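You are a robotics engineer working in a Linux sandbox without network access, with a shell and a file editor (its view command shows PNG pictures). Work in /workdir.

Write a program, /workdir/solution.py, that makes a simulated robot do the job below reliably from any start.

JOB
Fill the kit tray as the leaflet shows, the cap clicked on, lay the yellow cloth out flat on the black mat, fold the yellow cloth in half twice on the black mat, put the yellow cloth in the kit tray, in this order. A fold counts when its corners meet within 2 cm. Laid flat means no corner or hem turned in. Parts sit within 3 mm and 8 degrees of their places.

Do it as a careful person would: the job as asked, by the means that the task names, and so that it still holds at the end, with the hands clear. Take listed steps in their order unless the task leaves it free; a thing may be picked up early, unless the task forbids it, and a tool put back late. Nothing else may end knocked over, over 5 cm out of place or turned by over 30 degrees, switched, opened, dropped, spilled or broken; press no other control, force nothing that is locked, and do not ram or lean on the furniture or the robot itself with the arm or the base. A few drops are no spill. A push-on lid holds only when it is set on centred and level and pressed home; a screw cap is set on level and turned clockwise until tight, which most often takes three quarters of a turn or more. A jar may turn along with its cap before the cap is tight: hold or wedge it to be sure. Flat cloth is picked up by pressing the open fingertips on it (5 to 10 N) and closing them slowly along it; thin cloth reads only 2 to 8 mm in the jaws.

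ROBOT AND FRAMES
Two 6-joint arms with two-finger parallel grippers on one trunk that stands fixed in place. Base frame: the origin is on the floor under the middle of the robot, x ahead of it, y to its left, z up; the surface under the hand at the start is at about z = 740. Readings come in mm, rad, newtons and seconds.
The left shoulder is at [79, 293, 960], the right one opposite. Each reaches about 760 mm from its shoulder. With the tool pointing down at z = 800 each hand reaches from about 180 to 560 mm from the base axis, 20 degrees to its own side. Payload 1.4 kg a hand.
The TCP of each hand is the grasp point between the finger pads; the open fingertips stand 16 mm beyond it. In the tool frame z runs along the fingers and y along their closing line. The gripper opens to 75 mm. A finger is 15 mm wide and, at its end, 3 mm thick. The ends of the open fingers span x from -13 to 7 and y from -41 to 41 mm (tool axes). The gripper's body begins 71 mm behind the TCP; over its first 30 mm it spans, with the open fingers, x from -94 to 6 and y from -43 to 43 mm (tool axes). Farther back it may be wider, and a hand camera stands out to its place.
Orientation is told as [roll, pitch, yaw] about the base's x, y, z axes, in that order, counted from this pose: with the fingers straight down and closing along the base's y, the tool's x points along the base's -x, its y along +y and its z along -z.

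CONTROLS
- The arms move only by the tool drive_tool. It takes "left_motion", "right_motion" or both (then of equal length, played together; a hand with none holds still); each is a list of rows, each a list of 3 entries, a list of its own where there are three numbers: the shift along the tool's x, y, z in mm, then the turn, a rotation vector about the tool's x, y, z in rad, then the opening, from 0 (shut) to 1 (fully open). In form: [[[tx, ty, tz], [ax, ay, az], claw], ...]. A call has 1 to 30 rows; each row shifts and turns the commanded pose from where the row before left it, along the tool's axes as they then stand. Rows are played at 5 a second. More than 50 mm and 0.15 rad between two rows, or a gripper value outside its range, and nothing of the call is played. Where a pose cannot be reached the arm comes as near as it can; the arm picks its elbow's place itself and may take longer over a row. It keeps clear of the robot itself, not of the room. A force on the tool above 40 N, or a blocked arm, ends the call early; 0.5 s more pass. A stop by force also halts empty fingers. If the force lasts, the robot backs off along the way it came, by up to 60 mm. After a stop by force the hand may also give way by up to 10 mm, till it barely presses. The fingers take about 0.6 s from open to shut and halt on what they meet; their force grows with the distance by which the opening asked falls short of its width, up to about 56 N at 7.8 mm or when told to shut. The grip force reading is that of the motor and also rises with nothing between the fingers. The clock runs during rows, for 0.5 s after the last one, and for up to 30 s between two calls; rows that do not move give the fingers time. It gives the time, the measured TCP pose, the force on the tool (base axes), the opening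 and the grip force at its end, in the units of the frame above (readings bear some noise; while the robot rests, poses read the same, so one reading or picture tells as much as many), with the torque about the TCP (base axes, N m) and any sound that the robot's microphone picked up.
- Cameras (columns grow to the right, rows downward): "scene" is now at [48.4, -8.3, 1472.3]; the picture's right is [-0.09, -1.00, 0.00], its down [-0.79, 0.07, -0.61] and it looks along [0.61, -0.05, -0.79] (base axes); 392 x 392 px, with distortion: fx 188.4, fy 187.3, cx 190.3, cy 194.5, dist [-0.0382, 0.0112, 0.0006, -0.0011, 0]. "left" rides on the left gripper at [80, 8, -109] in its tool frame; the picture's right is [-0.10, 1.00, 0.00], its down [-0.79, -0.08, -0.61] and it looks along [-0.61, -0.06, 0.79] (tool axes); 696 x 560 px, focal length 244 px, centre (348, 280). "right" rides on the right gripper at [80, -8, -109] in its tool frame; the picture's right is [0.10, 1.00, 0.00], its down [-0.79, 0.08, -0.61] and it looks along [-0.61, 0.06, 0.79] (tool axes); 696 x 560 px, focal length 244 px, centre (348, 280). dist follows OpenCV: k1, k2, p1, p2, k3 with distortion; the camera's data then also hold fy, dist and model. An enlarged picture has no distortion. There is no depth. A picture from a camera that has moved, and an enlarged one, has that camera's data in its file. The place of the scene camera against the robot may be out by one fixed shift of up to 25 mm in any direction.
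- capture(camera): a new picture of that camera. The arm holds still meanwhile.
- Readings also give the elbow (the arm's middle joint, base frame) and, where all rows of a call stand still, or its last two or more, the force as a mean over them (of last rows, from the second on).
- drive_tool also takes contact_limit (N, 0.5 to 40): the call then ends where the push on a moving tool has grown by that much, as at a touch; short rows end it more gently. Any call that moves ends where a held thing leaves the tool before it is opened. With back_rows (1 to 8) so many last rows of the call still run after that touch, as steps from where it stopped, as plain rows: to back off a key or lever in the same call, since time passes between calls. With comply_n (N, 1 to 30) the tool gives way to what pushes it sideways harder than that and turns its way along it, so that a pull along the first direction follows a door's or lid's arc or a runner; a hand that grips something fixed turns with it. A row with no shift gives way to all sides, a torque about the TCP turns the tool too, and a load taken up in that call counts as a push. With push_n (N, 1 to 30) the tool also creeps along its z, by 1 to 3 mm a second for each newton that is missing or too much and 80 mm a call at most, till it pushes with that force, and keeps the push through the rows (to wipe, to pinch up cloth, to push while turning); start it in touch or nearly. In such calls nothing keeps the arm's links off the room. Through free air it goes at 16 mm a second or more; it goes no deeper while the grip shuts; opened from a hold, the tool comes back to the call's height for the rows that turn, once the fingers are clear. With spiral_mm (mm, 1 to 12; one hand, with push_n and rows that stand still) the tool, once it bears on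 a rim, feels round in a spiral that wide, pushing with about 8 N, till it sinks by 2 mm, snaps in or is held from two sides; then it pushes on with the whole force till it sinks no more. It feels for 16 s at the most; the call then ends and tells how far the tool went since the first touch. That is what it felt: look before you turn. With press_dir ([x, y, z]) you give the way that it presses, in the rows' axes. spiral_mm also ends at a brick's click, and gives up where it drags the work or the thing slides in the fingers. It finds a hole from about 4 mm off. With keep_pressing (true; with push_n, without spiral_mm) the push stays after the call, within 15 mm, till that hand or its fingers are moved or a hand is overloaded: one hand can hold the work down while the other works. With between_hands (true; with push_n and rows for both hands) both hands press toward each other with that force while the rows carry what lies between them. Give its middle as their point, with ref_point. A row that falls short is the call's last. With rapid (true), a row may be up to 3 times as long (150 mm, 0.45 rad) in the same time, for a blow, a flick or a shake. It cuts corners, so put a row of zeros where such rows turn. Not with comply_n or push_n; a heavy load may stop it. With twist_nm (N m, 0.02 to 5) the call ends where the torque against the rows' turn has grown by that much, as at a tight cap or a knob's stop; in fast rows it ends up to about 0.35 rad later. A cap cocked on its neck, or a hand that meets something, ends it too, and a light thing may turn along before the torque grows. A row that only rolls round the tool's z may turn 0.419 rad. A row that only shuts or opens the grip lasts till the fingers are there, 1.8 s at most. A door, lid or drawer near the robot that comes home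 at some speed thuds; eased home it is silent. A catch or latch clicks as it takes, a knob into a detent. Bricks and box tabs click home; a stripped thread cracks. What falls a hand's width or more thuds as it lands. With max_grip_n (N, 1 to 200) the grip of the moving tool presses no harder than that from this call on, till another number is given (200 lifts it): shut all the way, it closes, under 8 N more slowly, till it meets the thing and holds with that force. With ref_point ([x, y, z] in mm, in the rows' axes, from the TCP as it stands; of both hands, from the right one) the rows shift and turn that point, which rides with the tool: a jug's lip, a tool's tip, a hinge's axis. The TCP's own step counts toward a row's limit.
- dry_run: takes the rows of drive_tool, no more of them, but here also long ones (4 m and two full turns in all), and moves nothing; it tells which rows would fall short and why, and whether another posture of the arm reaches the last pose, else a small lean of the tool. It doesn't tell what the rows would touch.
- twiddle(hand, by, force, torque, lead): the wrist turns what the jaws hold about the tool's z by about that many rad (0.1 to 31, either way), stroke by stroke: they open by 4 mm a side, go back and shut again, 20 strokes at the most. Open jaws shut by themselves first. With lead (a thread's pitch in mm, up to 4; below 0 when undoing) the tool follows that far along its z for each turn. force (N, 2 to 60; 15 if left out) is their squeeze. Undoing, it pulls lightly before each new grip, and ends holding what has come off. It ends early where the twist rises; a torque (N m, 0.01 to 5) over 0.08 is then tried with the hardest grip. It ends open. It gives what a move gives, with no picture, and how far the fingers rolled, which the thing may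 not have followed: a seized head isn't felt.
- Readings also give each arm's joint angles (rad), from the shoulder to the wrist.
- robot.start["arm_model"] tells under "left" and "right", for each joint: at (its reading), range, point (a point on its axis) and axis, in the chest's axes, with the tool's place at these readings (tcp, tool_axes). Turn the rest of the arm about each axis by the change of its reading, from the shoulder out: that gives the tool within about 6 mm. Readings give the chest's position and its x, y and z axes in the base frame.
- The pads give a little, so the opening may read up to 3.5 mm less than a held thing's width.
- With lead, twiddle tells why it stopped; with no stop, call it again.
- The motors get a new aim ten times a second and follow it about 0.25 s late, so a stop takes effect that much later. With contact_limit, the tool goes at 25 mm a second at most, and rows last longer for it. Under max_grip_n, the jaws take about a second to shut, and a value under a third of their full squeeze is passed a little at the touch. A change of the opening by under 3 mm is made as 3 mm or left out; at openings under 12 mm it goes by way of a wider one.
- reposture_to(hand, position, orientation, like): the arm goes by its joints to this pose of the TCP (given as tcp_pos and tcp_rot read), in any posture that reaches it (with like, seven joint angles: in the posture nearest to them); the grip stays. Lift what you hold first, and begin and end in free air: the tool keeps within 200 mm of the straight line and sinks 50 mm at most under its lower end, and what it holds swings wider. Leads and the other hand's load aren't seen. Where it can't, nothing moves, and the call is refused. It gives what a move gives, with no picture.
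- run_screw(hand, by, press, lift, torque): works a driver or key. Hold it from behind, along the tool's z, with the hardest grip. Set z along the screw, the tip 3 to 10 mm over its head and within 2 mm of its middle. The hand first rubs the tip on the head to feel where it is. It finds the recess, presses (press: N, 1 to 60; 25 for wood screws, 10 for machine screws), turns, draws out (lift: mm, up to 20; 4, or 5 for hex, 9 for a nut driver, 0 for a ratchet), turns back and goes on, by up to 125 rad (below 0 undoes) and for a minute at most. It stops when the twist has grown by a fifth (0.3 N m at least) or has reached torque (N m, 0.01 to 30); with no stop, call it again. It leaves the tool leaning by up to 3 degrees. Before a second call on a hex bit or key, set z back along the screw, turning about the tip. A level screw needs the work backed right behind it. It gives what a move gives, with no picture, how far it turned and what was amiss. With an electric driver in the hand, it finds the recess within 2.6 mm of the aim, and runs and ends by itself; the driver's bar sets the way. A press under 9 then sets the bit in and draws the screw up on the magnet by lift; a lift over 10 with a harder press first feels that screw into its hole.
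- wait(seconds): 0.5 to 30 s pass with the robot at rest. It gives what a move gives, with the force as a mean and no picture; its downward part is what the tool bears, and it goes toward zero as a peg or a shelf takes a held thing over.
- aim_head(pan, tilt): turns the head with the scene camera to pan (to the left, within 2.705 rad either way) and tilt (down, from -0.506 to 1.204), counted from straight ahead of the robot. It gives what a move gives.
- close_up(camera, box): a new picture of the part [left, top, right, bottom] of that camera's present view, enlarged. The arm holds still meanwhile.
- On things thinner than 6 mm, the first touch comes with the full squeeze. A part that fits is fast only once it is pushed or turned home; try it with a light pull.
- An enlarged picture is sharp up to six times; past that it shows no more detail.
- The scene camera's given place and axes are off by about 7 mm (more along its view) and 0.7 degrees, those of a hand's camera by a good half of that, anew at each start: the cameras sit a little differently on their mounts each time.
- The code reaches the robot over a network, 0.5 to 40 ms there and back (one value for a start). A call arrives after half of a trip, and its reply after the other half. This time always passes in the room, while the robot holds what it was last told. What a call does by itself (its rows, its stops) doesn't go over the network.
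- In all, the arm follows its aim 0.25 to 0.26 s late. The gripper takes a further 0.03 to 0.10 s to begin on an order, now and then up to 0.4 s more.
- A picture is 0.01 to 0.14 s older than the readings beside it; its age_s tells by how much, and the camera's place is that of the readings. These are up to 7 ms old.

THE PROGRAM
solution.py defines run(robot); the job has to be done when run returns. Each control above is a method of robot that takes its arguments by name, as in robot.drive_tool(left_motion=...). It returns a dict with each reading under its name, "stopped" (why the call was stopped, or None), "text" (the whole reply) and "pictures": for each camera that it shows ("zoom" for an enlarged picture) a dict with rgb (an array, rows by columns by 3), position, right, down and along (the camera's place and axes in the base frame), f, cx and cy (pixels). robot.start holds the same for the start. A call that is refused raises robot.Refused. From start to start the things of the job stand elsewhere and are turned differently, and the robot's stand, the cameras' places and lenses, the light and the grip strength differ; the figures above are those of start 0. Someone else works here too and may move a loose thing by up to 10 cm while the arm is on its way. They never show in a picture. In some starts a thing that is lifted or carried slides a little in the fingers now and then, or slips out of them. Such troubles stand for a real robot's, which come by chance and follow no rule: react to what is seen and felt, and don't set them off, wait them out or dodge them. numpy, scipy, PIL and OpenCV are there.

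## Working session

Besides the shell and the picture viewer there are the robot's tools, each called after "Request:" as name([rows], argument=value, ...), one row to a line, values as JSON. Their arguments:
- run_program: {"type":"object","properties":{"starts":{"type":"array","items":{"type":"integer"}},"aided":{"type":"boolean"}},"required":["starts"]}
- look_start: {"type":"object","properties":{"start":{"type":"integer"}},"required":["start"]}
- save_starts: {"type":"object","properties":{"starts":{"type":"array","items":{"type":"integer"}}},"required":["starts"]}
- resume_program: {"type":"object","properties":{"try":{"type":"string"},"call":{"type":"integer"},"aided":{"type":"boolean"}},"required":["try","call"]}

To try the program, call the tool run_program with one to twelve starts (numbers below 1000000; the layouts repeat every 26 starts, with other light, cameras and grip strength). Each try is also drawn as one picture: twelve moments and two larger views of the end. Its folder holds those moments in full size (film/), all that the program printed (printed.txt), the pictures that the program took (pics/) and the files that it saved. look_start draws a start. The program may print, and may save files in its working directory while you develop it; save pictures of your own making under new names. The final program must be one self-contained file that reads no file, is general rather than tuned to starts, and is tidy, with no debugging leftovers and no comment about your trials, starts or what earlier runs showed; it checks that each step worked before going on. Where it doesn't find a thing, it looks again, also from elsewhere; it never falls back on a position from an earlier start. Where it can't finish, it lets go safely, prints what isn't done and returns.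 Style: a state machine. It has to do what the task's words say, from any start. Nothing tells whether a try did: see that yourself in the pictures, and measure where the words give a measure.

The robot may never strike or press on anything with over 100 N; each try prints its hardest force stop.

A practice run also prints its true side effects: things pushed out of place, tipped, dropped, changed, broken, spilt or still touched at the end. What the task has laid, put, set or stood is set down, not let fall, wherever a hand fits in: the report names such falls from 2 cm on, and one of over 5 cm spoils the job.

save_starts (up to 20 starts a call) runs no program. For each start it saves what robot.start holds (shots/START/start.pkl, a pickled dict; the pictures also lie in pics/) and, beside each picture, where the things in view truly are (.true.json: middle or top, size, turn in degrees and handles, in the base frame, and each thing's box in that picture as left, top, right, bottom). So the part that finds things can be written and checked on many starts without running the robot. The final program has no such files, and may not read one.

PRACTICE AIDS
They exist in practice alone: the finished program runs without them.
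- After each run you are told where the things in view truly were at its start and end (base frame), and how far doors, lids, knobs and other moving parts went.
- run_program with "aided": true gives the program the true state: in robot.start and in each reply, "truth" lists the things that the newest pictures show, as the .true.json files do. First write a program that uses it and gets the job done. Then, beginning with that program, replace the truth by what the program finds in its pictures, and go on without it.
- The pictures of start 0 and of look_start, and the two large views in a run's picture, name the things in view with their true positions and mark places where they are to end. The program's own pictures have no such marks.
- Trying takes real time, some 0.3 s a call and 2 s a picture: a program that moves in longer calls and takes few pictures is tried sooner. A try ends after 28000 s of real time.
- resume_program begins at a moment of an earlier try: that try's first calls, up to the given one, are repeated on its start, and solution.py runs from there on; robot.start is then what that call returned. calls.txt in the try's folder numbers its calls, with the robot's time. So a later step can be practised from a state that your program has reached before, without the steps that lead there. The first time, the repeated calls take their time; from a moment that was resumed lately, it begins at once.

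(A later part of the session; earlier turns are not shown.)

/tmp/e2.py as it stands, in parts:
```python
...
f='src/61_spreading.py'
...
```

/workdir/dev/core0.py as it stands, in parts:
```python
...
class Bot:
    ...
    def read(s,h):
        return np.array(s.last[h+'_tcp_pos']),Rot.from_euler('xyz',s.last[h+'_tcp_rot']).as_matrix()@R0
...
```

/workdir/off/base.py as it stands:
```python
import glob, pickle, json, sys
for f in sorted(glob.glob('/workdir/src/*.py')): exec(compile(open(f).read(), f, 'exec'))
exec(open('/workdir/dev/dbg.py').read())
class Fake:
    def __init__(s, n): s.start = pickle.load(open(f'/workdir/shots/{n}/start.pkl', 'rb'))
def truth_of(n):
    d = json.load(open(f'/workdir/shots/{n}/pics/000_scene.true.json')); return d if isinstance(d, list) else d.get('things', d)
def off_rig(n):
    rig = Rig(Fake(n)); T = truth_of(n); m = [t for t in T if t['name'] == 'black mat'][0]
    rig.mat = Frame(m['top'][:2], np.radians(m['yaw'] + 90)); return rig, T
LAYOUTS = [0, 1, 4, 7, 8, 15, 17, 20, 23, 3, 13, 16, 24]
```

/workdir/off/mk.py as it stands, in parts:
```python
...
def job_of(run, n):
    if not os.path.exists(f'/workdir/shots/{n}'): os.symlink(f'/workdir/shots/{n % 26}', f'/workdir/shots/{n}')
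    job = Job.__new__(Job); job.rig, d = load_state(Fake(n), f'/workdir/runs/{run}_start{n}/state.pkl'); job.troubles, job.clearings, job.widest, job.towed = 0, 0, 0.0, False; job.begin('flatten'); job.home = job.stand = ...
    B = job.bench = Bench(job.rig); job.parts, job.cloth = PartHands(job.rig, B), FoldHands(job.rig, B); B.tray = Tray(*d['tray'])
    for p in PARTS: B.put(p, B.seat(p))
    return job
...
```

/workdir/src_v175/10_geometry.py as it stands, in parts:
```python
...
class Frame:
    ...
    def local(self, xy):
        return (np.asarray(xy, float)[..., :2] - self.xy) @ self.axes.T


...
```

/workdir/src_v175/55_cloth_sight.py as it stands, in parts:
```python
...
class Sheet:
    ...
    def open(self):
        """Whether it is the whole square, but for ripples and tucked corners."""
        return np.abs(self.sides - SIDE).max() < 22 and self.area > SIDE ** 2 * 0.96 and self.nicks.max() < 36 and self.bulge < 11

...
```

```bash
cd /workdir; sed -n 135,226p runs/175_start181/log.txt | cut -c1-200 | grep -v "lean\|  pin \|REL\|flaps"; ls runs/175_start181/film | head -20
```

```text
   take right [-2. 16.] 0.0
   gaps 2.1 2.1 width 148 span 154 turn -1.58 lane [20. 38.] -0.77 (1, 332) 60 COMBS [42.0, 42.0]
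STATE flatten 645.9 30 1028
   peek 25 [ 189.88 -110.27] True
  truth [[155, 168, 1], [-100, 161, 1], [-95, -92, 4], [148, -84, 3]] top 9.0 open 0.97 pairs [243, 252, 253, 255, 348, 360]
#6 call 479 area 63893 sides [253. 249. 248. 252.] diag [358. 350.] nicks [0.7 1.2 1.7 0.4] bulge 2.7
STATE smooth 663.1 30 1040
   roll False
   stroke (np.float64(0.0), [(array([-87., 148.]), array([-2.,  7.])), (array([134., -70.]), array([-4., -3.]))])
   unmoved 0 767
STATE flatten 681.2 31 1061
   peek 25 [ 189.72 -110.2 ] True
  truth [[153, 168, 1], [-103, 163, 1], [-94, -93, 4], [148, -85, 4]] top 9.0 open 0.98 pairs [243, 253, 255, 256, 353, 359]
#7 call 501 area 64678 sides [255. 250. 248. 252.] diag [357. 355.] nicks [0.5 1.2 2.5 0.3] bulge 2.7
STATE halve 694.0 31 1076
   halve [135. 102.] [0.82 0.58] right turn -0.2
   unmoved 0 483
    hang [[[-8, -10, -118], [-33, -9, -83]], [[27, -39, -89], [2, -12, -110]]] tip z 136
    laid near [9, 3, 1] [-19, -27, 2] far [-24, 6, 1] [13, -16, 1] tip [17, -105, 20] max 282
    swivel near [10, 0, 1] [-15, -32, 1] far [-24, 6, 1] [14, -15, 1] tip [41, -104, 1] max 279
STATE quarter 748.3 40 1176
    pinned near [10, 1, 1] [-16, -31, 2] far [-23, 7, 1] [14, -14, 1] tip [41, -104, 1] max 280
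MARK pinned call + 536
   slip gap 3.4 right cost 0.24 [0.7 1.1] [0.8 0.9] floor -1.0
    slip near [13, 4, 3] [-7, -22, 29] far [-23, 7, 1] [14, -14, 1] tip [29, -24, 5] max 272
   far [12.  -8.2]
MARK slip call + 548
    down near [-5, -8, 20] [14, -34, 35] far [-21, 6, 1] [10, -17, 1] tip [-19, -37, 10] max 63
    out near [4, -7, 5] [31, -47, 1] far [-19, 5, 1] [11, -17, 1] tip [14, -44, 55] max 72
STATE pack 789.0 41 1261
  truth [[-150, 107, 1], [-92, 150, 1], [-125, 134, 1], [-116, 141, 5]] top 36.0 open 0.28 pairs [13, 26, 36, 37, 48, 72]
#8 call 562 area 16611 sides [117. 138. 130. 123.] diag [184. 176.] nicks [ 4.6 10.3  0.3  0.2] bulge 16.1
   shove None None
STATE turn_tray 796.4 46 1271
   stand 30 0.8
STATE place_tray 796.4 61 1286
   tray seen [  4.8 -10.5] 0.54
   wall 2.6 [-1.5  0.4 -2.5]
STATE survey 837.9 61 1309
   stands spray 0 5353 0
   DOUBT spray True
   stands brush 6 2621 0
   DOUBT brush True
   stands tube 0 4122 0
   DOUBT tube True
STATE place_tray 842.7 62 1323
TROUBLE no hand can slide the tray
STATE survey 845.0 62 1323
   stands spray 0 5357 0
   DOUBT spray True
   stands brush 7 2617 0
   DOUBT brush True
   stands tube 0 4122 0
   DOUBT tube True
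STATE place_tray 845.7 63 1333
TROUBLE no hand can slide the tray
STATE survey 847.7 63 1334
   stands spray 0 5406 0
   DOUBT spray True
   stands brush 6 2617 0
   DOUBT brush True
   stands tube 0 4122 0
   DOUBT tube True
STATE place_tray 848.4 63 1345
TROUBLE no hand can slide the tray
STATE survey 850.4 63 1345
   stands spray 0 5406 0
   DOUBT spray True
   stands brush 7 2617 0
   DOUBT brush True
   stands tube 0 4122 0
   DOUBT tube True
STATE place_tray 851.2 64 1357
TROUBLE no hand can slide the tray
STATE survey 853.2 64 1357
   stands spray 0 5369 0
   DOUBT spray True
   stands brush 6 2617 0
   DOUBT brush True
   stands tube 0 4122 0
   DOUBT tube True
STATE place_tray 853.9 64 1369
TROUBLE no hand can slide the tray
STATE survey 855.9 64 1370
   stands spray 0 5406 0
   DOUBT spray True
00_0s.png
01_40s.png
02_92s.png
03_133s.png
04_221s.png
05_334s.png
06_500s.png
07_616s.png
08_724s.png
09_736s.png
10_785s.png
11_876s.png
```

View /workdir/runs/175_start181/film.png

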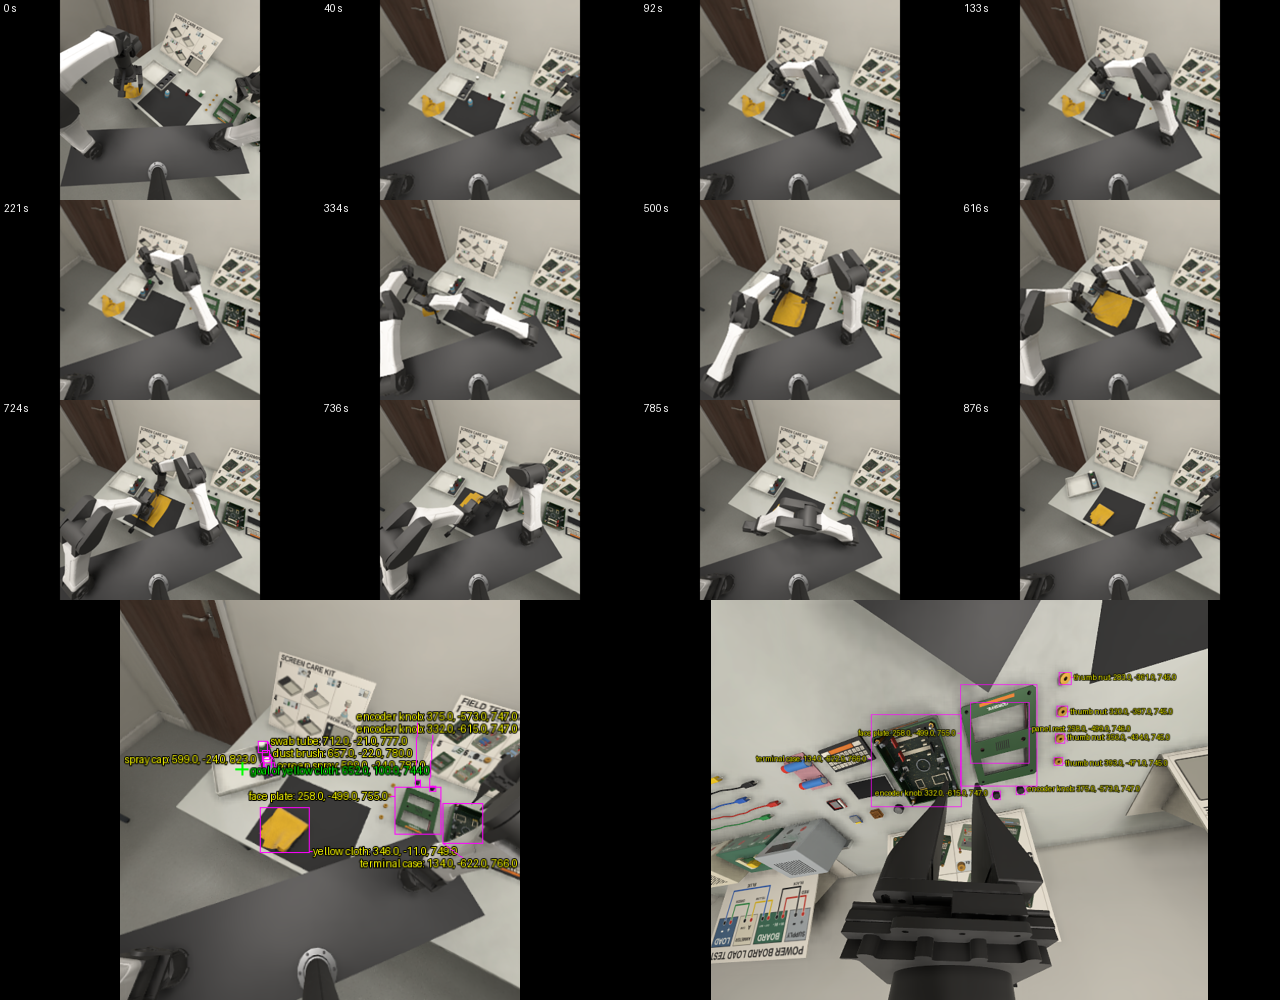

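```bash
cd /workdir; cat src/40_tray.py | sed -n 1,130p; ls runs/175_start181 | head -60; ls runs/175_start181/pics | tail -50 | tr '\n' ' '; sed -n 1,60p off/mk.py
```

```text
# ---------------------------------------------------------------- seeing the tray

class Tray(Frame):
    """The kit tray; its y runs from the bed towards the foam strip, and the spray's hole lies towards its x."""

    HALF = np.array([95.0, 125.0])
    FLOOR, FOAM, RIM = 4.0, 27.0, 30.0
    HOLES = {"spray": (55.0, 16.7), "brush": (-3.0, 11.1), "tube": (-57.5, 13.6)}      # x and radius

    @property
    def bed(self):
        return Frame(self.world([0, -31]), self.yaw)

    def hole(self, name):
        return self.world([self.HOLES[name][0], 90.0])

    def seat(self, part):
        """The pose in which the part belongs."""
        return at(self.hole((SPRAY if part is CAP else part).name), self.FLOOR + CAP_SEAT * (part is CAP)), UP

    def foam_corners(self):
        return at(self.world([0, 90] + box_corners([98, 38])), self.FOAM)

    def hull(self):
        return np.vstack([at(self.world(box_corners(self.HALF)), height) for height in (0, self.RIM)])

    def is_at(self, other):
        return norm(self.xy - other.xy) < 20 and abs(wrap(self.yaw - other.yaw)) < 0.15

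    def obstacles(self):
        boxes = {"bed": ([0, -31], [90, 89], self.RIM), "foam": ([0, 92], [95, 33], self.RIM),
                 "near rim": ([-92, 0], [3, 125], 14), "far rim": ([92, 0], [3, 125], 14), "end rim": ([0, -122], [95, 3], 14)}
        return {name: (Frame(self.world(middle), self.yaw), np.array(half, float), height)
                for name, (middle, half, height) in boxes.items()}

    def fitted(self, view, reach=8.0, rise=0.5):
        """The tray as the foam's edges and holes show it, how much higher they seem, and the share that fits."""
        edge, outward = polygon_samples([0, 90] + box_corners([90, 30]), 24, 0.08)
        open_side = outward[:, 1] < -0.5
        heights = np.where(open_side & (self.local(view.position)[1] < 60), self.FLOOR, self.FOAM)
        for x, radius in self.HOLES.values():
            ring = towards(heading([x, 90] - self.local(view.position)) + np.linspace(-1.3, 1.3, 14))
            edge, outward = np.vstack([edge, [x, 90] + ring * radius]), np.vstack([outward, ring])
            heights = np.r_[heights, np.full(len(ring), self.FOAM)]

        def moved(x):
            yaw = self.yaw + x[2]
            return Tray(self.world([0, 90]) + x[:2] - left_of(towards(yaw)) * 90, yaw)

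        def contour(x):
            return level_contour(moved(x).world(edge), outward @ moved(x).axes, heights + x[3])

        x, share = fit_contour(view, np.log(view.gray + 5), contour, [reach, reach, reach / 60, rise], reach,
                               lambda inner, outer: (outer - inner > 0.15) & (inner < 4.8))
        return moved(x), x[3], share


def find_tray(view, mat):
    """The tray, from the dark foam strip beside its light bed, or None."""
    cell = 4.0
    cells = mat.world(np.stack(np.meshgrid(np.arange(-260, 420, cell), np.arange(-400, 640, cell), indexing="ij"), -1))
    pixels = view.project(at(cells, Tray.FOAM))
    shade, seen = np.log(sample(view.gray, pixels) + 5), view.sees(pixels)
    if seen.sum() < 2000:
        return None
    darkness = (np.clip((np.percentile(shade[seen], 85) - shade - 0.6) / 0.25, -1, 1) * seen).astype(np.float32)
    offsets = np.stack(np.meshgrid(*[np.arange(-34, 35) * cell] * 2, indexing="ij"), -1)
    best = (-np.inf, None)
    for yaw in np.radians(np.arange(-180, 180, 4)):
        local = Frame([0, 0], yaw).local(offsets)
        beyond = (np.abs(local) - [90, 30]).max(-1)
        bed = (np.abs(local - [0, -70]) < [75, 22]).all(-1)
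        bands = [(beyond < -2, 1.0), ((beyond > 2) & (beyond < 9), -0.7), (bed, -0.3)]
        kernel = sum(band * weight / band.sum() for band, weight in bands).astype(np.float32)
        score = cv2.filter2D(darkness, -1, kernel, borderType=cv2.BORDER_CONSTANT) * (mat.local(cells)[..., 0] < 300)
        index = np.unravel_index(score.argmax(), score.shape)
        if score[index] > best[0]:
            best = (score[index], Frame(cells[index], mat.yaw + yaw))
    score, foam = best
    trays = [Tray(foam.world([0, -90 * sense]), foam.yaw + np.pi * (sense < 0)).fitted(view, 10) for sense in (1, -1)]
    tray, _, share = max(trays, key=lambda fit: fit[2])
    return tray if score > 1.0 and share > 0.4 else None


# ---------------------------------------------------------------- seeing the parts

def blueness(rgb):
    return (rgb[..., 2] - rgb[..., 0]) / (rgb.mean(-1) + 20) / 0.6


def greenness(rgb):
    return (rgb[..., 1] - np.maximum(rgb[..., 0], rgb[..., 2])) / (rgb.mean(-1) + 20) / 0.65


def redness(rgb):
    return (rgb[..., 0] - 1.5 * np.maximum(rgb[..., 1], rgb[..., 2])) / (rgb.mean(-1) + 20) / 0.85


class Part:
    """A round part. Its pose is the middle of its foot and its axis; bands are the heights that have its colour."""

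    LIKELY = 0.5

    def __init__(self, name, radius, height, colour, bands):
        self.name, self.radius, self.height, self.colour, self.bands = name, radius, height, colour, bands

    def tone(self, view):
        return self.colour(view.balanced)

    def surface(self, eye, foot, axis, heights, shares, out=0.0):
        """Points on the side that faces the eye, and the normals there; a share of 1 or -1 is on its outline."""
        foot, axis = foot[..., None, :], axis[..., None, :]
        towards_eye = eye - foot - axis * np.sum((eye - foot) * axis, -1, keepdims=True)
        angle = np.arccos(np.minimum(self.radius / norm(towards_eye), 1))[..., None] * shares[:, None]
        normals = np.cos(angle) * unit(towards_eye) + np.sin(angle) * np.cross(axis, unit(towards_eye))
        return foot + axis * heights[:, None] + normals * (self.radius + out), normals

    def contour(self, eye, foot, axis):
        """Points round the coloured bands, with tangents and outward directions."""
        pieces = []
        for low, high in self.bands:
            points, normals = self.surface(eye, foot, axis, *grid(np.arange(low + 2, high - 1, 2.0), [-1, 1]))
            pieces.append((points, 0 * points + axis, normals))
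            for height, sense in ((low, -1), (high, 1))[:1 + (low == 0)]:
                points, normals = self.surface(eye, foot, axis, *grid([height], np.linspace(-0.75, 0.75, 12)))
                pieces.append((points, np.cross(axis, normals), 0 * points + axis * sense))
        return [np.vstack(values) for values in zip(*pieces)]

calls.txt
d01.pkl
d02.pkl
d03.pkl
d04.pkl
d05.pkl
d06.pkl
d07.pkl
d08.pkl
f01_flaps_left.png
f02_flaps_right.png
f03_far.png
film
film.png
log.txt
mark_pinned.pkl
mark_slip.pkl
p06.png
p07.png
pics
printed.txt
s01_flatten0.32.png
s02_flatten0.43.png
s03_flatten0.81.png
s04_flatten0.79.png
s05_flatten0.96.png
s06_flatten0.97.png
s07_flatten0.98.png
s08_pack0.28.png
solution.py
spy.txt
state.pkl
973_zoom.json 973_zoom.png 976_zoom.json 976_zoom.png 977_zoom.json 977_zoom.png 978_zoom.json 978_zoom.png 979_zoom.json 979_zoom.png 980_zoom.json 980_zoom.png 981_zoom.json 981_zoom.png 982_zoom.json 982_zoom.png 983_zoom.json 983_zoom.png 984_zoom.json 984_zoom.png 985_zoom.json 985_zoom.png 986_zoom.json 986_zoom.png 987_zoom.json 987_zoom.png 988_zoom.json 988_zoom.png 989_zoom.json 989_zoom.png 990_zoom.json 990_zoom.png 991_zoom.json 991_zoom.png 992_zoom.json 992_zoom.png 993_zoom.json 993_zoom.png 994_zoom.json 994_zoom.png 995_zoom.json 995_zoom.png 996_zoom.json 996_zoom.png 997_zoom.json 997_zoom.png 998_zoom.json 998_zoom.png 999_zoom.json 999_zoom.png exec(open('/workdir/off/base.py').read())
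import os
G = {}; log = print
def job_of(run, n):
    if not os.path.exists(f'/workdir/shots/{n}'): os.symlink(f'/workdir/shots/{n % 26}', f'/workdir/shots/{n}')
    job = Job.__new__(Job); job.rig, d = load_state(Fake(n), f'/workdir/runs/{run}_start{n}/state.pkl'); job.troubles, job.clearings, job.widest, job.towed = 0, 0, 0.0, False; job.begin('flatten'); job.home = job.stand = None
    B = job.bench = Bench(job.rig); job.parts, job.cloth = PartHands(job.rig, B), FoldHands(job.rig, B); B.tray = Tray(*d['tray'])
    for p in PARTS: B.put(p, B.seat(p))
    return job
def look_of(run, n, k): return pickle.load(open(f'/workdir/runs/{run}_start{n}/d{k:02d}.pkl', 'rb'))
```

```bash
cd /workdir; cat dev/dbg.py dev/p2.py dev/f0.py | cut -c1-220; cat b.sh
```

```text
import pickle, time, os
np.set_printoptions(linewidth=200, suppress=True, precision=2)
_LOG = []
def log(*a):
    with open('log.txt', 'a') as f:
        print(*a, file=f)
def save_state(rig, name, **extra):
    pickle.dump(dict(arms=[{k: v for k, v in a.__dict__.items() if k != 'lens'} for a in rig.arms], mat=(rig.mat.xy, rig.mat.yaw), scene=rig.scene, scene_error=rig.scene_error, **extra), open(name, 'wb'))
def load_state(robot, name):
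    d = pickle.load(open(name, 'rb')); rig = Rig.__new__(Rig); rig.robot = robot; rig.arms = []
    for a in d['arms']:
        arm = Arm.__new__(Arm); arm.__dict__.update(a); arm.measure_links(); arm.load = np.empty((0, 4)); arm.lens = View(pickle.load(open('/workdir/shots/%d/start.pkl' % int(name.split('start')[-1].split('/')[0]), 'rb')
    rig.left, rig.right = rig.arms; rig.mat = Frame(*d['mat']); rig.scene = d['scene']; rig.scene_error = d['scene_error']; rig.reply = robot.start; rig.snaps = 0; rig.obstacles = {}; rig.variety, rig.chance = 0.0, np.ra
    return rig, d
def vdump(v):
    d = dict(v.__dict__); d['rgb'] = v.rgb.astype(np.uint8); d.pop('gray'); d = {k: x for k, x in d.items() if k in ('rgb','f','centre','position','axes','hidden','hand','q')}
    return d
def vload(d):
    v = View.__new__(View); v.__dict__.update(d); v.rgb = v.rgb.astype(np.float32); v.gray = v.rgb.mean(2); return v
def truth_frame(rig, truth):
    m = [t for t in truth if t['name'] == 'black mat'][0]
    F = Frame(m['top'][:2], np.radians(m['yaw'] + 90))
    return lambda p: np.concatenate([rig.mat.world(F.local(np.array(p, float))), np.array(p, float)[..., 2:]], -1)
def thing(truth, name, key='centre'):
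    return next((t for t in truth if t['name'] == name and key in t), None)
class Spy:
    """logs every call with whatever its reply says beyond the readings"""
    def __init__(s, robot): s._r = robot; s.start = robot.start; s.Refused = robot.Refused; s.n = 0; s.truth = None
    def __getattr__(s, name):
        fn = getattr(s._r, name)
        def call(**kw):
            rep = fn(**kw); s.n += 1
            keys = ('clock', 'left_', 'right_', 'chest', 'head pan', 'truth')
            txt = ' | '.join(l for l in rep.get('text', '').split('\n') if l.strip() and not l.startswith(keys))
            a = {k: (len(v) if k.endswith('motion') else v) for k, v in kw.items() if k != 'press_dir'}
            with open('spy.txt', 'a') as f:
                print(s.n, rep.get('clock'), name, a, rep.get('stopped') or '', ' | '.join(t for t in txt.split(' | ') if 'joints allow' not in t)[:600] if name not in ('capture', 'close_up') else '', [rep.get(h + k) for
            return rep
        return call
def guard(fn):
    def run(robot):
        import traceback
        try: fn(robot)
        except Exception: log('CRASH', traceback.format_exc()[-700:])
    return run
NAMES = dict(spray='screen spray', tube='swab tube', brush='dust brush', cap='spray cap')
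G = {}
def SNAP(v, name=''):
    G['n'] = G.get('n', 0) + 1; cv2.imwrite(f"s{G['n']:02d}_{name}.png", v.rgb[..., ::-1].astype(np.uint8)); pickle.dump(vdump(v), open(f"v{G['n']:02d}.pkl", 'wb'))
def TRUTH(part):
    T = G['x'].robot.close_up(camera=G['arm'].name, box=[0, 0, 696, 560])['truth']; t = thing(T, NAMES[part.name]); b = thing(T, 'kit tray', 'top') or G.get('b'); G['b'] = b
    if not (t and b): return log('      no truth')
    tr = Tray(b['top'][:2], np.radians(b['yaw'] + 90)); tr = Tray(tr.world([0, 31]), tr.yaw)
    ref = tr.hole(part.name) if part is not CAP else np.array(thing(T, 'screen spray')['centre'][:2])
    d = np.r_[t['centre'][:2] - ref, t['centre'][2] - 740 - part.height / 2]
    log('      true', (t['centre'][:2] - ref).round(1), t['centre'][2] - 740 - part.height / 2, t.get('tilt'), b['top'][:2], b['yaw'])
    return d
def start_no(): return int(os.getcwd().split('start')[-1])
def CLOTH(name='', show=True):
    T = G['x'].robot.capture(camera='scene').get('truth'); rig = G['job'].rig
    if not T: return
    if thing(T, 'black mat', 'top') and 'W0' not in G: G['W0'] = [t for t in T if t['name'] == 'black mat']
    if 'W0' in G: G['W'] = truth_frame(rig, G['W0'])
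    c = thing(T, 'yellow cloth')
    if c is None or 'W' not in G: return log(name, 'no cloth')
    C = G['W'](c['own_corners']); G['open'] = c['lies_open']
    if show: log(name, np.c_[rig.mat.local(C), C[:, 2] - 740].round().astype(int).tolist(), 'top', c['top_z'] - 740, 'open', c['lies_open'], 'pairs', np.sort([norm(C[i] - C[j]) for i in range(4) for j in range(i)]).round
    return C
def SHOW(sheet, corners=(), plan=None, name=''):
    v = G['view']; C = CLOTH('  truth'); G['n'] = G.get('n', 0) + 1; M = G['job'].rig.mat
    im = v.rgb[..., ::-1].astype(np.uint8).copy(); px = lambda p: tuple(int(k) for k in v.project(p))
    for i, c in enumerate(() if C is None else C): cv2.circle(im, px(c), 5, (255, 0, 0) if i % 2 else (0, 130, 0), 2)
    for c in corners: cv2.putText(im, str(int(c.belief * 10)), px(at(c.xy + c.inward * 16, 3)), 0, .55, (0, 0, 200), 2)
    if plan: cv2.arrowedLine(im, px(at(plan[0].right.xy, 3)), px(at(plan[0].left.xy, 3)), (255, 255, 255), 1, tipLength=.05)
    cv2.imwrite(f"s{G['n']:02d}_{name}{G.get('open', '')}.png", im)
    if 'peek' in G: cv2.imwrite(f"p{G['n']:02d}.png", G.pop('peek').rgb[..., ::-1].astype(np.uint8))
    pickle.dump(dict(outline=sheet.outline, view=vdump(v), C=C, mat=(M.xy, M.yaw), hints=G['job'].cloth.hints), open(f"d{G['n']:02d}.pkl", 'wb'))
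    log(f"#{G['n']} call", G['x'].robot.n + G.get('call0', 0), 'area', round(sheet.area), 'sides', sheet.sides.round(), 'diag', sheet.diagonals.round(), 'nicks', sheet.nicks.round(1), 'bulge', round(sheet.bulge, 1), *(['
    if G['n'] > G.get('max', 99) + 6 * (name != 'flatten') or G.get('once') and (G['job'].troubles or name in G['once']) or G['job'].rig.reply['clock'] > G.get('tmax', 1e9): raise SystemExit
def resumed(robot):
    import glob
    n = start_no(); f = sorted(glob.glob(f'/workdir/runs/*_start{n}/state.pkl'))[-1]
    if not os.path.exists(f'/workdir/shots/{n}'): os.symlink(f'/workdir/shots/{n % 26}', f'/workdir/shots/{n}')
    job = Job.__new__(Job); job.rig, d = load_state(robot, f); job.troubles, job.clearings, job.widest, job.towed = 0, 0, 0.0, False; job.begin(G.get('state', 'flatten')); job.facing = G.get('facing'); job.home = job.sta
    B = job.bench = Bench(rig); job.parts, job.cloth = PartHands(rig, B), FoldHands(rig, B); B.tray = Tray(*d['tray'])
    for p in PARTS: B.put(p, B.seat(p))
    return job
@guard
def run(robot):
    robot = Spy(robot)
    class x: pass
    x.robot = robot; G['x'] = x; P = eval('dict(' + open('/workdir/dev/params.txt').read() + ')'); G.update(P)
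    if robot.start['clock'] > 1 and P.get('mark'):
        import glob
        job, things = UNMARK(robot, sorted(glob.glob(f"/workdir/runs/*_start{start_no()}/mark_{P['mark']}.pkl"))[-1]); go(job, **things)
    elif robot.start['clock'] > 1:
        job = G['job'] = resumed(robot); job.run(P.get('state', 'flatten'))
    else:
        job = G['job'] = Job(robot); flatten = job.flatten; snap = SNAP
        globals()['SNAP'] = globals()['TRUTH'] = lambda *a: None
        def first():
            save_state(job.rig, 'state.pkl', tray=(job.bench.tray.xy, job.bench.tray.yaw), calls=robot.n); log('PARTS DONE at call', robot.n); job.flatten = flatten
            return 'flatten'
        survey = job.survey
        def limited():
            if job.rig.reply['clock'] > (G.get('tmax', 1e9) + 300 if G['n'] else G.get('pmax', 1e9)): raise SystemExit
            return survey()
        job.flatten = first; job.survey = limited; G['n'] = 0; job.run()
def FILM(name, pts=None):
    rig = G['job'].rig; v = rig.scene_view(np.vstack([at(rig.mat.world(box_corners(MAT_HALF + 10)), h) for h in (0, 120)]) if pts is None else pts); C = CLOTH(name); G['k'] = G.get('k', 0) + 1
    im = v.rgb[..., ::-1].astype(np.uint8).copy()
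    for i, c in enumerate(() if C is None else C): cv2.circle(im, tuple(int(k) for k in v.project(c)), 5, (255, 0, 0) if i % 2 else (0, 130, 0), 2)
    cv2.imwrite(f"s{G.get('n', 0):02d}z{G['k']:02d}_{name.strip()}.png", im)
def REL(name, plan):
    C = CLOTH(show=False); h = plan.hem
    if C is None: return
    f = lambda p, o: [int(round(v)) for v in ((p[:2] - o) @ h.inward, (p[:2] - o) @ h.along, p[2] - 740)]
    if name in ('laid', 'slip') and G.get('plan') is not plan: G['plan'] = plan; G['order'] = np.argsort(norm(C[:, :2] - h.loose))
    C = C[G['order']]; o = h.opposite if name in ('down', 'out') else h.loose; tip = jaw_tip(plan.arm)
    log('   ', name, 'near', f(C[0], o), f(C[1], o), 'far', f(C[2], h.opposite), f(C[3], h.opposite), 'tip', f(tip, o), 'max', round(max(norm(a - b) for a in C for b in C)))
    if G.get('film2'): FILM2(name, plan)
def FILM2(name, plan):
    rig = G['job'].rig; v = rig.hand_zoom(plan.arm, np.vstack([at(jaw_tip(plan.arm)[:2] + box_corners([45, 45]), h) for h in (0, 30)])); G['k'] = G.get('k', 0) + 1
    cv2.imwrite(f"s{G.get('n', 0):02d}z{G['k']:02d}_{name}.png", v.rgb[..., ::-1].astype(np.uint8))
def MARK(name, **things):
    class P(pickle.Pickler):
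        def persistent_id(s, o):
            if isinstance(o, Spy): return 'robot'
            if isinstance(o, type) and globals().get(o.__name__) is o and o.__module__ == Job.__module__: return o.__name__
            if isinstance(o, Part): return 'part%d' % PARTS.index(o)
    job = G['job']; d = job.__dict__.pop('flatten', None); s_ = job.__dict__.pop('survey', None)
    P(open(f'mark_{name}.pkl', 'wb')).dump((job, things, {k: G[k] for k in ('W0', 'order', 'n', 'plan') if k in G})); log('MARK', name, 'call +', G['x'].robot.n)
    if d: job.flatten = d
    if s_: job.survey = s_
def UNMARK(robot, path):
    class U(pickle.Unpickler):
        def persistent_load(s, k): return robot if k == 'robot' else PARTS[int(k[4:])] if k.startswith('part') else globals()[k]
    job, things, g = U(open(path, 'rb')).load(); G.update(g); G['job'] = job
    return job, things
def SHOW2(corners, grabs, plan):
    import glob
    M = G['job'].rig.mat; v = G['view']; f = glob.glob(f"s{G['n']:02d}_*.png")
    d = lambda g: g and (round(g.worth, 2), round(g.chord), M.local(g.left.xy).round().astype(int).tolist(), M.local(g.right.xy).round().astype(int).tolist())
    log('   grab', d(plan and plan[0]), *(['best', d(grabs[0])] if grabs and (not plan or plan[0] is not grabs[0]) else []), 'cpu', round(time.process_time()))
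    if not f: return
    im = cv2.imread(f[0]); px = lambda p: tuple(int(k) for k in v.project(p))
    for c in corners: cv2.putText(im, str(int(c.belief * 10)), px(at(c.xy + c.inward * 16, 3)), 0, .7, (0, 0, 200), 2)
    if plan: cv2.arrowedLine(im, px(at(plan[0].right.xy, 3)), px(at(plan[0].left.xy, 3)), (255, 255, 255), 2, tipLength=.05)
    cv2.imwrite(f[0], im)
def SNAP2(v, name, pixels):
    im = v.rgb[..., ::-1].astype(np.uint8).copy(); G['k'] = G.get('k', 0) + 1
    for p in pixels[:, :, [0, 60, -1]].reshape(-1, 2): cv2.circle(im, tuple(int(k) for k in np.clip(p, -999, 999)), 1, (255, 0, 0), -1)
    cv2.imwrite(f"f{G['k']:02d}_{name}.png", im)
def FLAPS(arm, inward):
    C = CLOTH(show=False)
    if C is None: return
    L = (C[:, :2] - G['job'].cloth.touch(arm)) @ np.c_[inward, left_of(inward)]; L = L[np.argsort(L[:, 0])[:2]]
    log('      true flaps', L[np.argsort(-L[:, 1])].round().tolist())
def HUNG(plan):
    C = CLOTH(show=False); h = plan.hem; H = G['job'].cloth
    if C is None: return
    out = []
    for arm in (plan.arm, G['job'].rig.other(plan.arm)):
        tip = arm.pose[0] - tcp_for(np.zeros(3), arm.pose[1]); L = (C - tip) @ np.c_[np.r_[h.inward, 0], np.r_[h.along, 0], UP]; L = L[np.argsort(np.abs(L[:, 0]))[:2]]
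        out.append(L[np.argsort(L[:, 1])].round().astype(int).tolist())
    log('    hang', out, 'tip z', round(tip[2] - 740))
#!/bin/bash
cd /workdir; cat src/*.py "$@" > solution.py; python3 -m py_compile solution.py
```

```bash
cd /workdir; python3 - <<'E'
import glob,cv2,numpy as np,re
fs=sorted(glob.glob('runs/175_start181/pics/*.png'),key=lambda f:int(re.findall(r'(\d+)_',f.split('/')[-1])[0]))
print(len(fs))
import subprocess
# find the pictures after the last drag
names=[f.split('/')[-1] for f in fs]
print(names[-3:])
E
grep -n "" runs/175_start181/calls.txt | sed -n 560,590p | cut -c1-140; ls runs/175_start181/pics | grep png | sort -n | sed -n '150,330p' | tr '\n' ' ' | cut -c1-1500
```

```text
510
['1003_zoom.png', '1004_zoom.png', '1005_zoom.png']
560:560 796.4 s close_up
561:561 796.5 s close_up
562:562 796.5 s capture
563:563 817.4 s drive_tool
564:564 823.1 s drive_tool
565:565 823.2 s close_up
566:566 825.3 s drive_tool
567:567 826.1 s drive_tool
568:568 826.8 s drive_tool
569:569 827.5 s drive_tool
570:570 828.3 s drive_tool
571:571 831.0 s drive_tool
572:572 835.0 s drive_tool
573:573 836.3 s drive_tool
574:574 837.9 s drive_tool
575:575 842.7 s drive_tool
576:576 842.7 s close_up
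577:577 842.8 s close_up
578:578 843.0 s close_up
579:579 843.0 s close_up
580:580 843.1 s close_up
581:581 843.1 s close_up
582:582 843.1 s close_up
583:583 843.2 s close_up
584:584 843.2 s close_up
585:585 843.3 s close_up
586:586 843.3 s close_up
587:587 843.3 s close_up
588:588 843.4 s close_up
589:589 843.4 s close_up
590:590 843.5 s close_up
623_zoom.png 624_zoom.png 625_zoom.png 626_zoom.png 627_zoom.png 628_zoom.png 629_zoom.png 630_zoom.png 631_zoom.png 632_zoom.png 633_zoom.png 634_zoom.png 635_zoom.png 636_zoom.png 637_zoom.png 638_zoom.png 639_zoom.png 640_zoom.png 641_zoom.png 642_zoom.png 643_zoom.png 644_zoom.png 645_zoom.png 646_zoom.png 647_zoom.png 648_zoom.png 649_zoom.png 650_zoom.png 651_zoom.png 652_zoom.png 653_zoom.png 656_zoom.png 657_zoom.png 658_zoom.png 659_zoom.png 660_zoom.png 661_zoom.png 662_zoom.png 663_zoom.png 664_zoom.png 665_zoom.png 666_zoom.png 667_zoom.png 668_zoom.png 669_zoom.png 670_zoom.png 671_zoom.png 672_zoom.png 673_zoom.png 674_zoom.png 675_zoom.png 676_zoom.png 677_zoom.png 678_zoom.png 679_zoom.png 680_zoom.png 681_zoom.png 682_zoom.png 683_zoom.png 684_zoom.png 685_zoom.png 688_zoom.png 689_zoom.png 690_zoom.png 691_zoom.png 692_zoom.png 693_zoom.png 694_zoom.png 695_zoom.png 696_zoom.png 697_zoom.png 698_zoom.png 699_zoom.png 700_zoom.png 701_zoom.png 702_zoom.png 703_zoom.png 704_zoom.png 705_zoom.png 706_zoom.png 707_zoom.png 708_zoom.png 709_zoom.png 710_zoom.png 711_zoom.png 712_zoom.png 713_zoom.png 714_zoom.png 715_zoom.png 716_zoom.png 717_zoom.png 720_zoom.png 721_zoom.png 722_zoom.png 723_zoom.png 724_zoom.png 725_zoom.png 726_zoom.png 727_zoom.png 728_zoom.png 729_zoom.png 730_zoom.png 731_zoom.png 732_zoom.png 733_zoom.png 734_zoom.png 735_zoom.png 736_zoom.png 737_zoom.png 738_zoom.png 739_zoom.png 740_zoom.png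 741_zoom.png 742_zoom.png 743_zoom.png 744_z
```

```bash
cd /workdir; cat > /tmp/a.py <<'E'
exec(open('/workdir/off/mk.py').read())
import glob,re,json
job=job_of(175,181); rig=job.rig; B=job.bench
print('tray', rig.mat.local(B.tray.xy), B.tray.yaw-rig.mat.yaw, B.tray.xy, rig.mat.xy)
fs=sorted(glob.glob('runs/175_start181/pics/*.png'),key=lambda f:int(f.split('/')[-1].split('_')[0]))
print([f.split('/')[-1] for f in fs[95:125]])
sel=[f for f in fs if int(f.split('/')[-1].split('_')[0]) in (565,576,577,578)]
cv2.imwrite('view/a.png',np.hstack([cv2.resize(cv2.imread(f),(400,400)) for f in sel]))
E
python3 /tmp/a.py; grep -n "tray seen\|wall\|fetch" runs/175_start181/log.txt
```

```text
tray [117.7  318.42] -3.106371206847588 [621.86  35.29] [ 316. -112.]
['300_left.png', '313_right.png', '325_right.png', '348_zoom.png', '349_zoom.png', '350_scene.png', '352_zoom.png', '353_left.png', '368_right.png', '394_zoom.png', '395_zoom.png', '396_scene.png', '398_zoom.png', '399_left.png', '415_right.png', '436_zoom.png', '437_zoom.png', '438_scene.png', '440_zoom.png', '441_left.png', '451_right.png', '476_zoom.png', '477_zoom.png', '478_scene.png', '480_zoom.png', '481_left.png', '494_right.png', '519_zoom.png', '520_zoom.png', '522_right.png']
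83:   tray seen [ 3.7 -9.2] 0.64
84:   wall 2.6 [1.6 0.  1. ]
177:   tray seen [  4.8 -10.5] 0.54
178:   wall 2.6 [-1.5  0.4 -2.5]Traceback (most recent call last):
  File "/tmp/a.py", line 8, in <module>
    cv2.imwrite('view/a.png',np.hstack([cv2.resize(cv2.imread(f),(400,400)) for f in sel]))
                             ~~~~~~~~~^^^^^^^^^^^^^^^^^^^^^^^^^^^^^^^^^^^^^^^^^^^^^^^^^^^^
    return _nx.concatenate(arrs, 1, dtype=dtype, casting=casting)
           ~~~~~~~~~~~~~~~^^^^^^^^^^^^^^^^^^^^^^^^^^^^^^^^^^^^^^^
ValueError: need at least one array to concatenate
```

View /workdir/view/a.png

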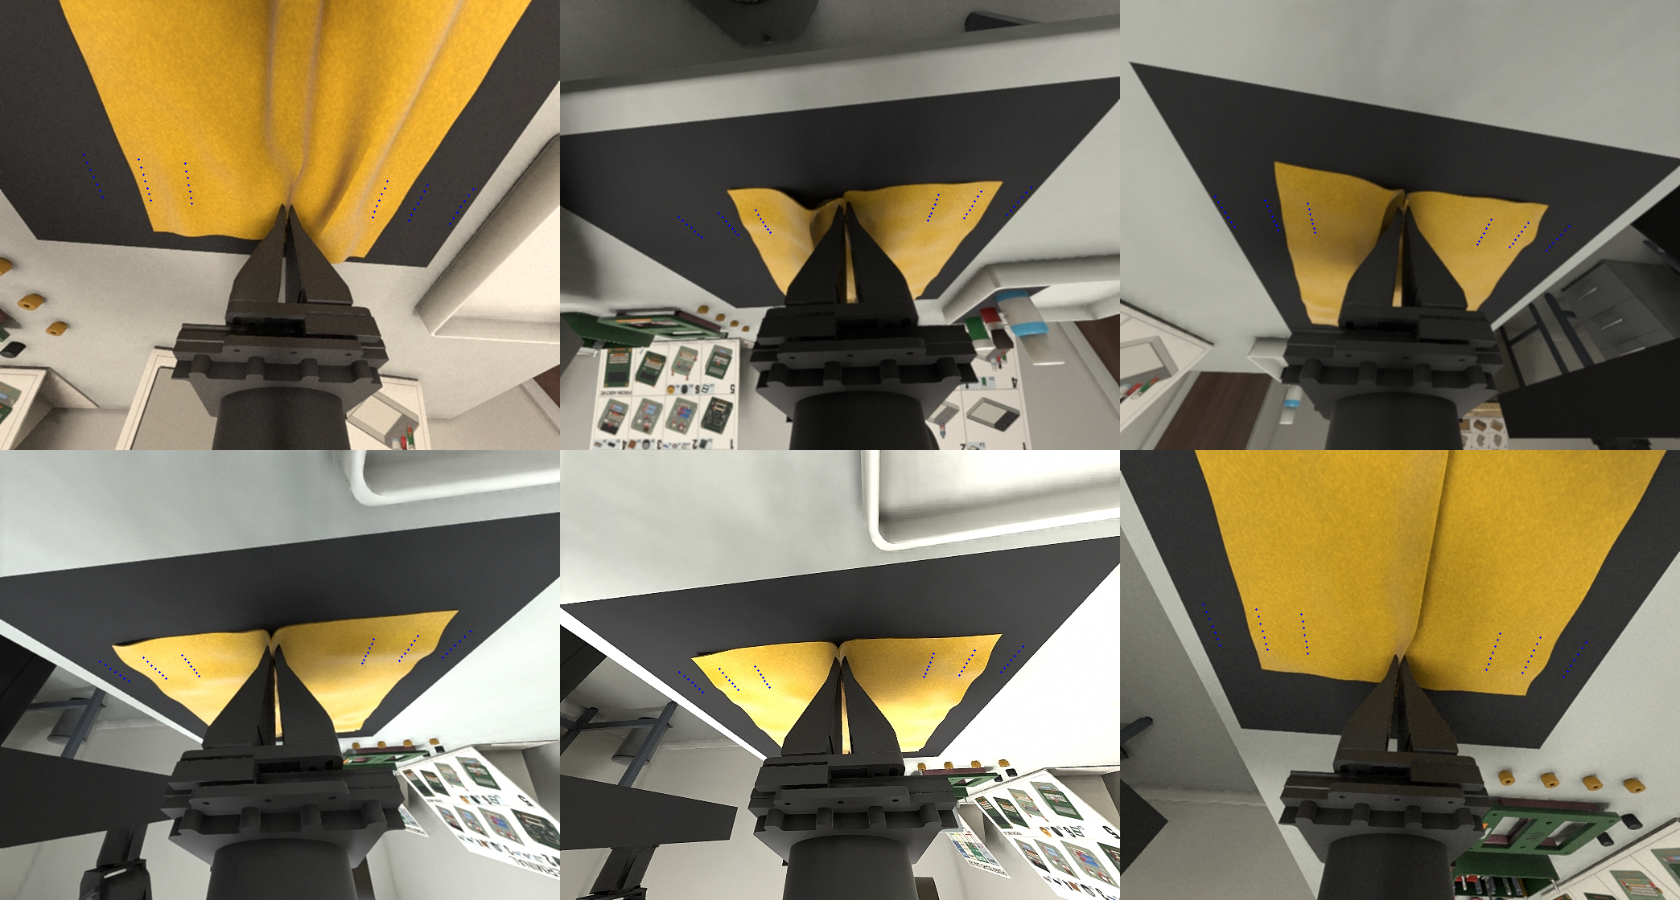

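```bash
cd /workdir; cat > /tmp/a.py <<'E'
exec(open('/workdir/off/mk.py').read())
import glob,re,json
fs=sorted(glob.glob('runs/175_start181/pics/*.png'),key=lambda f:int(f.split('/')[-1].split('_')[0]))
n=[f.split('/')[-1] for f in fs]
print(n[125:145])
i=next(k for k,f in enumerate(n) if int(f.split('_')[0])>=600)
cv2.imwrite('view/a.png',np.hstack([cv2.resize(cv2.imread(f),(320,320)) for f in fs[i-1:i+4]]))
print(n[i-1:i+4])
E
python3 /tmp/a.py
```

```text
['524_scene.png', '526_zoom.png', '541_zoom.png', '542_zoom.png', '544_right.png', '546_scene.png', '548_zoom.png', '558_left.png', '559_scene.png', '560_right.png', '561_scene.png', '563_scene.png', '569_scene.png', '572_scene.png', '581_scene.png', '587_scene.png', '593_zoom.png', '598_scene.png', '602_scene.png', '605_zoom.png']
['598_scene.png', '602_scene.png', '605_zoom.png', '606_zoom.png', '607_scene.png']
```

View /workdir/view/a.png

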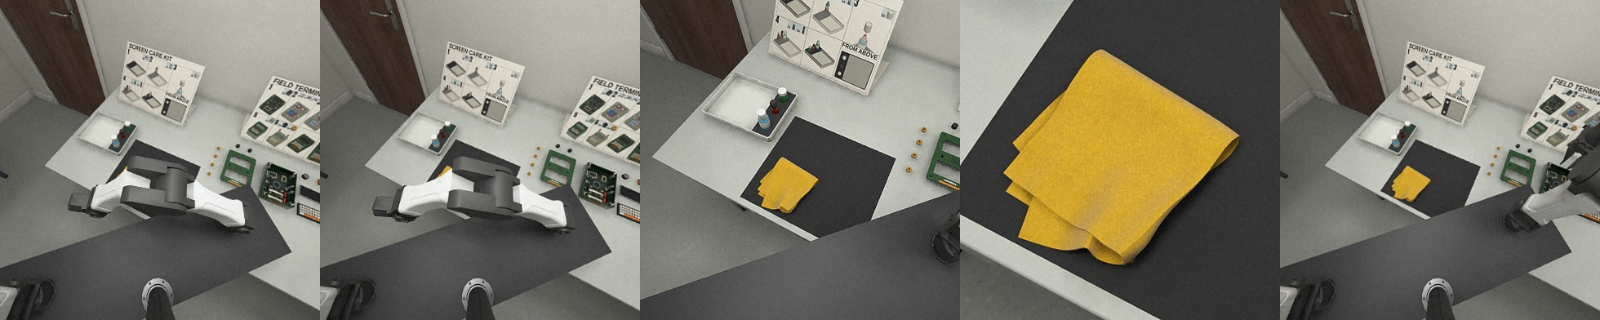

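```bash
cd /workdir; cat > /tmp/a.py <<'E'
import glob,re,json,cv2,numpy as np
fs=sorted(glob.glob('runs/175_start181/pics/*.png'),key=lambda f:int(f.split('/')[-1].split('_')[0]))
n=[f.split('/')[-1] for f in fs]
i=next(k for k,f in enumerate(n) if int(f.split('_')[0])>=608)
cv2.imwrite('view/a.png',np.hstack([cv2.resize(cv2.imread(f),(380,380)) for f in fs[i:i+4]]))
print(n[i:i+4])
E
python3 /tmp/a.py
```

```text
['610_zoom.png', '622_zoom.png', '623_zoom.png', '624_zoom.png']
```

View /workdir/view/a.png

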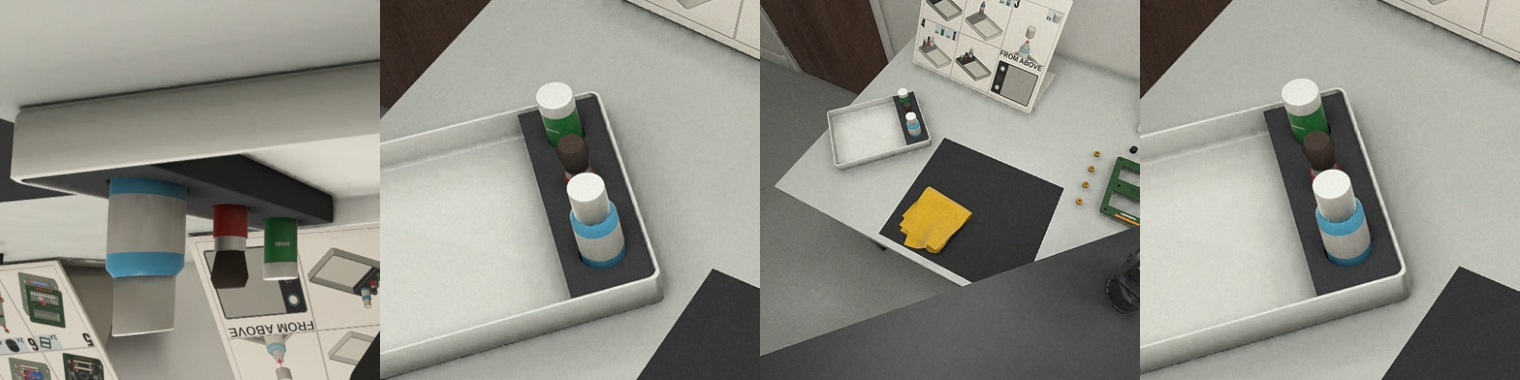

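```bash
cd /workdir; sed -n '/^class View/,/^def level_contour/p' src/10_geometry.py | head -150; cat off/base.py | cut -c1-200
```

```text
class View:
    """A picture with its camera's pose, and a mask of what the robot hides in it."""

    def __init__(self, picture):
        self.rgb = np.asarray(picture["rgb"], np.float32)
        self.gray = self.rgb.mean(2)
        self.f = float(picture["f"])
        self.centre = np.array([picture["cx"], picture["cy"]]) - 0.5
        self.position = np.array(picture["position"], float)
        axes = np.array([picture["right"], picture["down"], picture["along"]], float).T
        self.axes = Rotation.from_matrix(axes).as_matrix()
        self.hidden = np.zeros(self.gray.shape, np.uint8)

    def balanced(self):
        """The picture without its colour cast."""
        rgb = self.rgb[::4, ::4].reshape(-1, 3) + 1
        plain = rgb[np.ptp(rgb, axis=1) < 0.35 * rgb.max(1)]
        cast = np.median(plain / plain.mean(1, keepdims=True), 0) if len(plain) > len(rgb) / 5 else 1.0
        return (self.rgb / cast).astype(np.float32)

    def project(self, points, pose=None):
        position, axes = pose or (self.position, self.axes)
        local = (np.asarray(points, float) - position) @ axes
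        return self.centre + self.f * local[..., :2] / np.maximum(local[..., 2:], 1.0)

    def rays(self, pixels):
        flat = (np.asarray(pixels, float) - self.centre) / self.f
        return unit(np.concatenate([flat, np.ones_like(flat[..., :1])], -1) @ self.axes.T)

    def on_table(self, pixels, height=0.0):
        rays = self.rays(pixels)
        length = (TABLE_Z + height - self.position[2]) / np.minimum(rays[..., 2], -1e-3)
        return (self.position + rays * length[..., None])[..., :2]

    def sees(self, pixels, border=2):
        rows, columns = self.gray.shape
        u, v = np.rint(np.moveaxis(np.clip(pixels, -9, 9999), -1, 0)).astype(int)
        inside = (u >= border) & (v >= border) & (u < columns - border) & (v < rows - border)
        return inside & (self.hidden[np.clip(v, 0, rows - 1), np.clip(u, 0, columns - 1)] == 0)

    def covered(self, points, margin=0):
        """A mask of the convex hull of these points."""
        pixels, mask = np.clip(self.project(points), -4000, 4000), np.zeros_like(self.hidden)
        hull = cv2.convexHull(np.rint(pixels).astype(np.int32))
        cv2.fillConvexPoly(mask, hull, 1)
        if margin >= 1:
            cv2.polylines(mask, [hull], True, 1, int(2 * margin))
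        return mask > 0

    def hide(self, points, margin=0):
        self.hidden |= self.covered(points, margin)


def sample(image, pixels):
    """Bilinear values of an image at pixels of any shape."""
    pixels = np.asarray(pixels, np.float32)
    flat = pixels.reshape(-1, 2)
    padded = np.zeros((-(-max(len(flat), 1) // 512) * 512, 2), np.float32)
    padded[:len(flat)] = np.clip(flat, -9, 9999)
    values = cv2.remap(image, padded.reshape(-1, 512, 2), None, cv2.INTER_LINEAR,
                       borderMode=cv2.BORDER_REPLICATE)
    return values.reshape((-1,) + image.shape[2:])[:len(flat)].reshape(pixels.shape[:-1] + image.shape[2:])


def pixel_normals(view, points, tangents, outward, pose=None):
    """Pixels of the points of a contour, and its outward normals in the picture."""
    pixels = view.project(points, pose)
    normals = left_of(unit(view.project(points + tangents, pose) - pixels))
    side = np.sign(np.sum(normals * (view.project(points + outward, pose) - pixels), -1))
    return pixels, normals * side[:, None]


def level_contour(xy, outward, height=0.0):
import glob, pickle, json, sys
for f in sorted(glob.glob('/workdir/src/*.py')): exec(compile(open(f).read(), f, 'exec'))
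exec(open('/workdir/dev/dbg.py').read())
class Fake:
    def __init__(s, n): s.start = pickle.load(open(f'/workdir/shots/{n}/start.pkl', 'rb'))
def truth_of(n):
    d = json.load(open(f'/workdir/shots/{n}/pics/000_scene.true.json')); return d if isinstance(d, list) else d.get('things', d)
def off_rig(n):
    rig = Rig(Fake(n)); T = truth_of(n); m = [t for t in T if t['name'] == 'black mat'][0]
    rig.mat = Frame(m['top'][:2], np.radians(m['yaw'] + 90)); return rig, T
LAYOUTS = [0, 1, 4, 7, 8, 15, 17, 20, 23, 3, 13, 16, 24]
```

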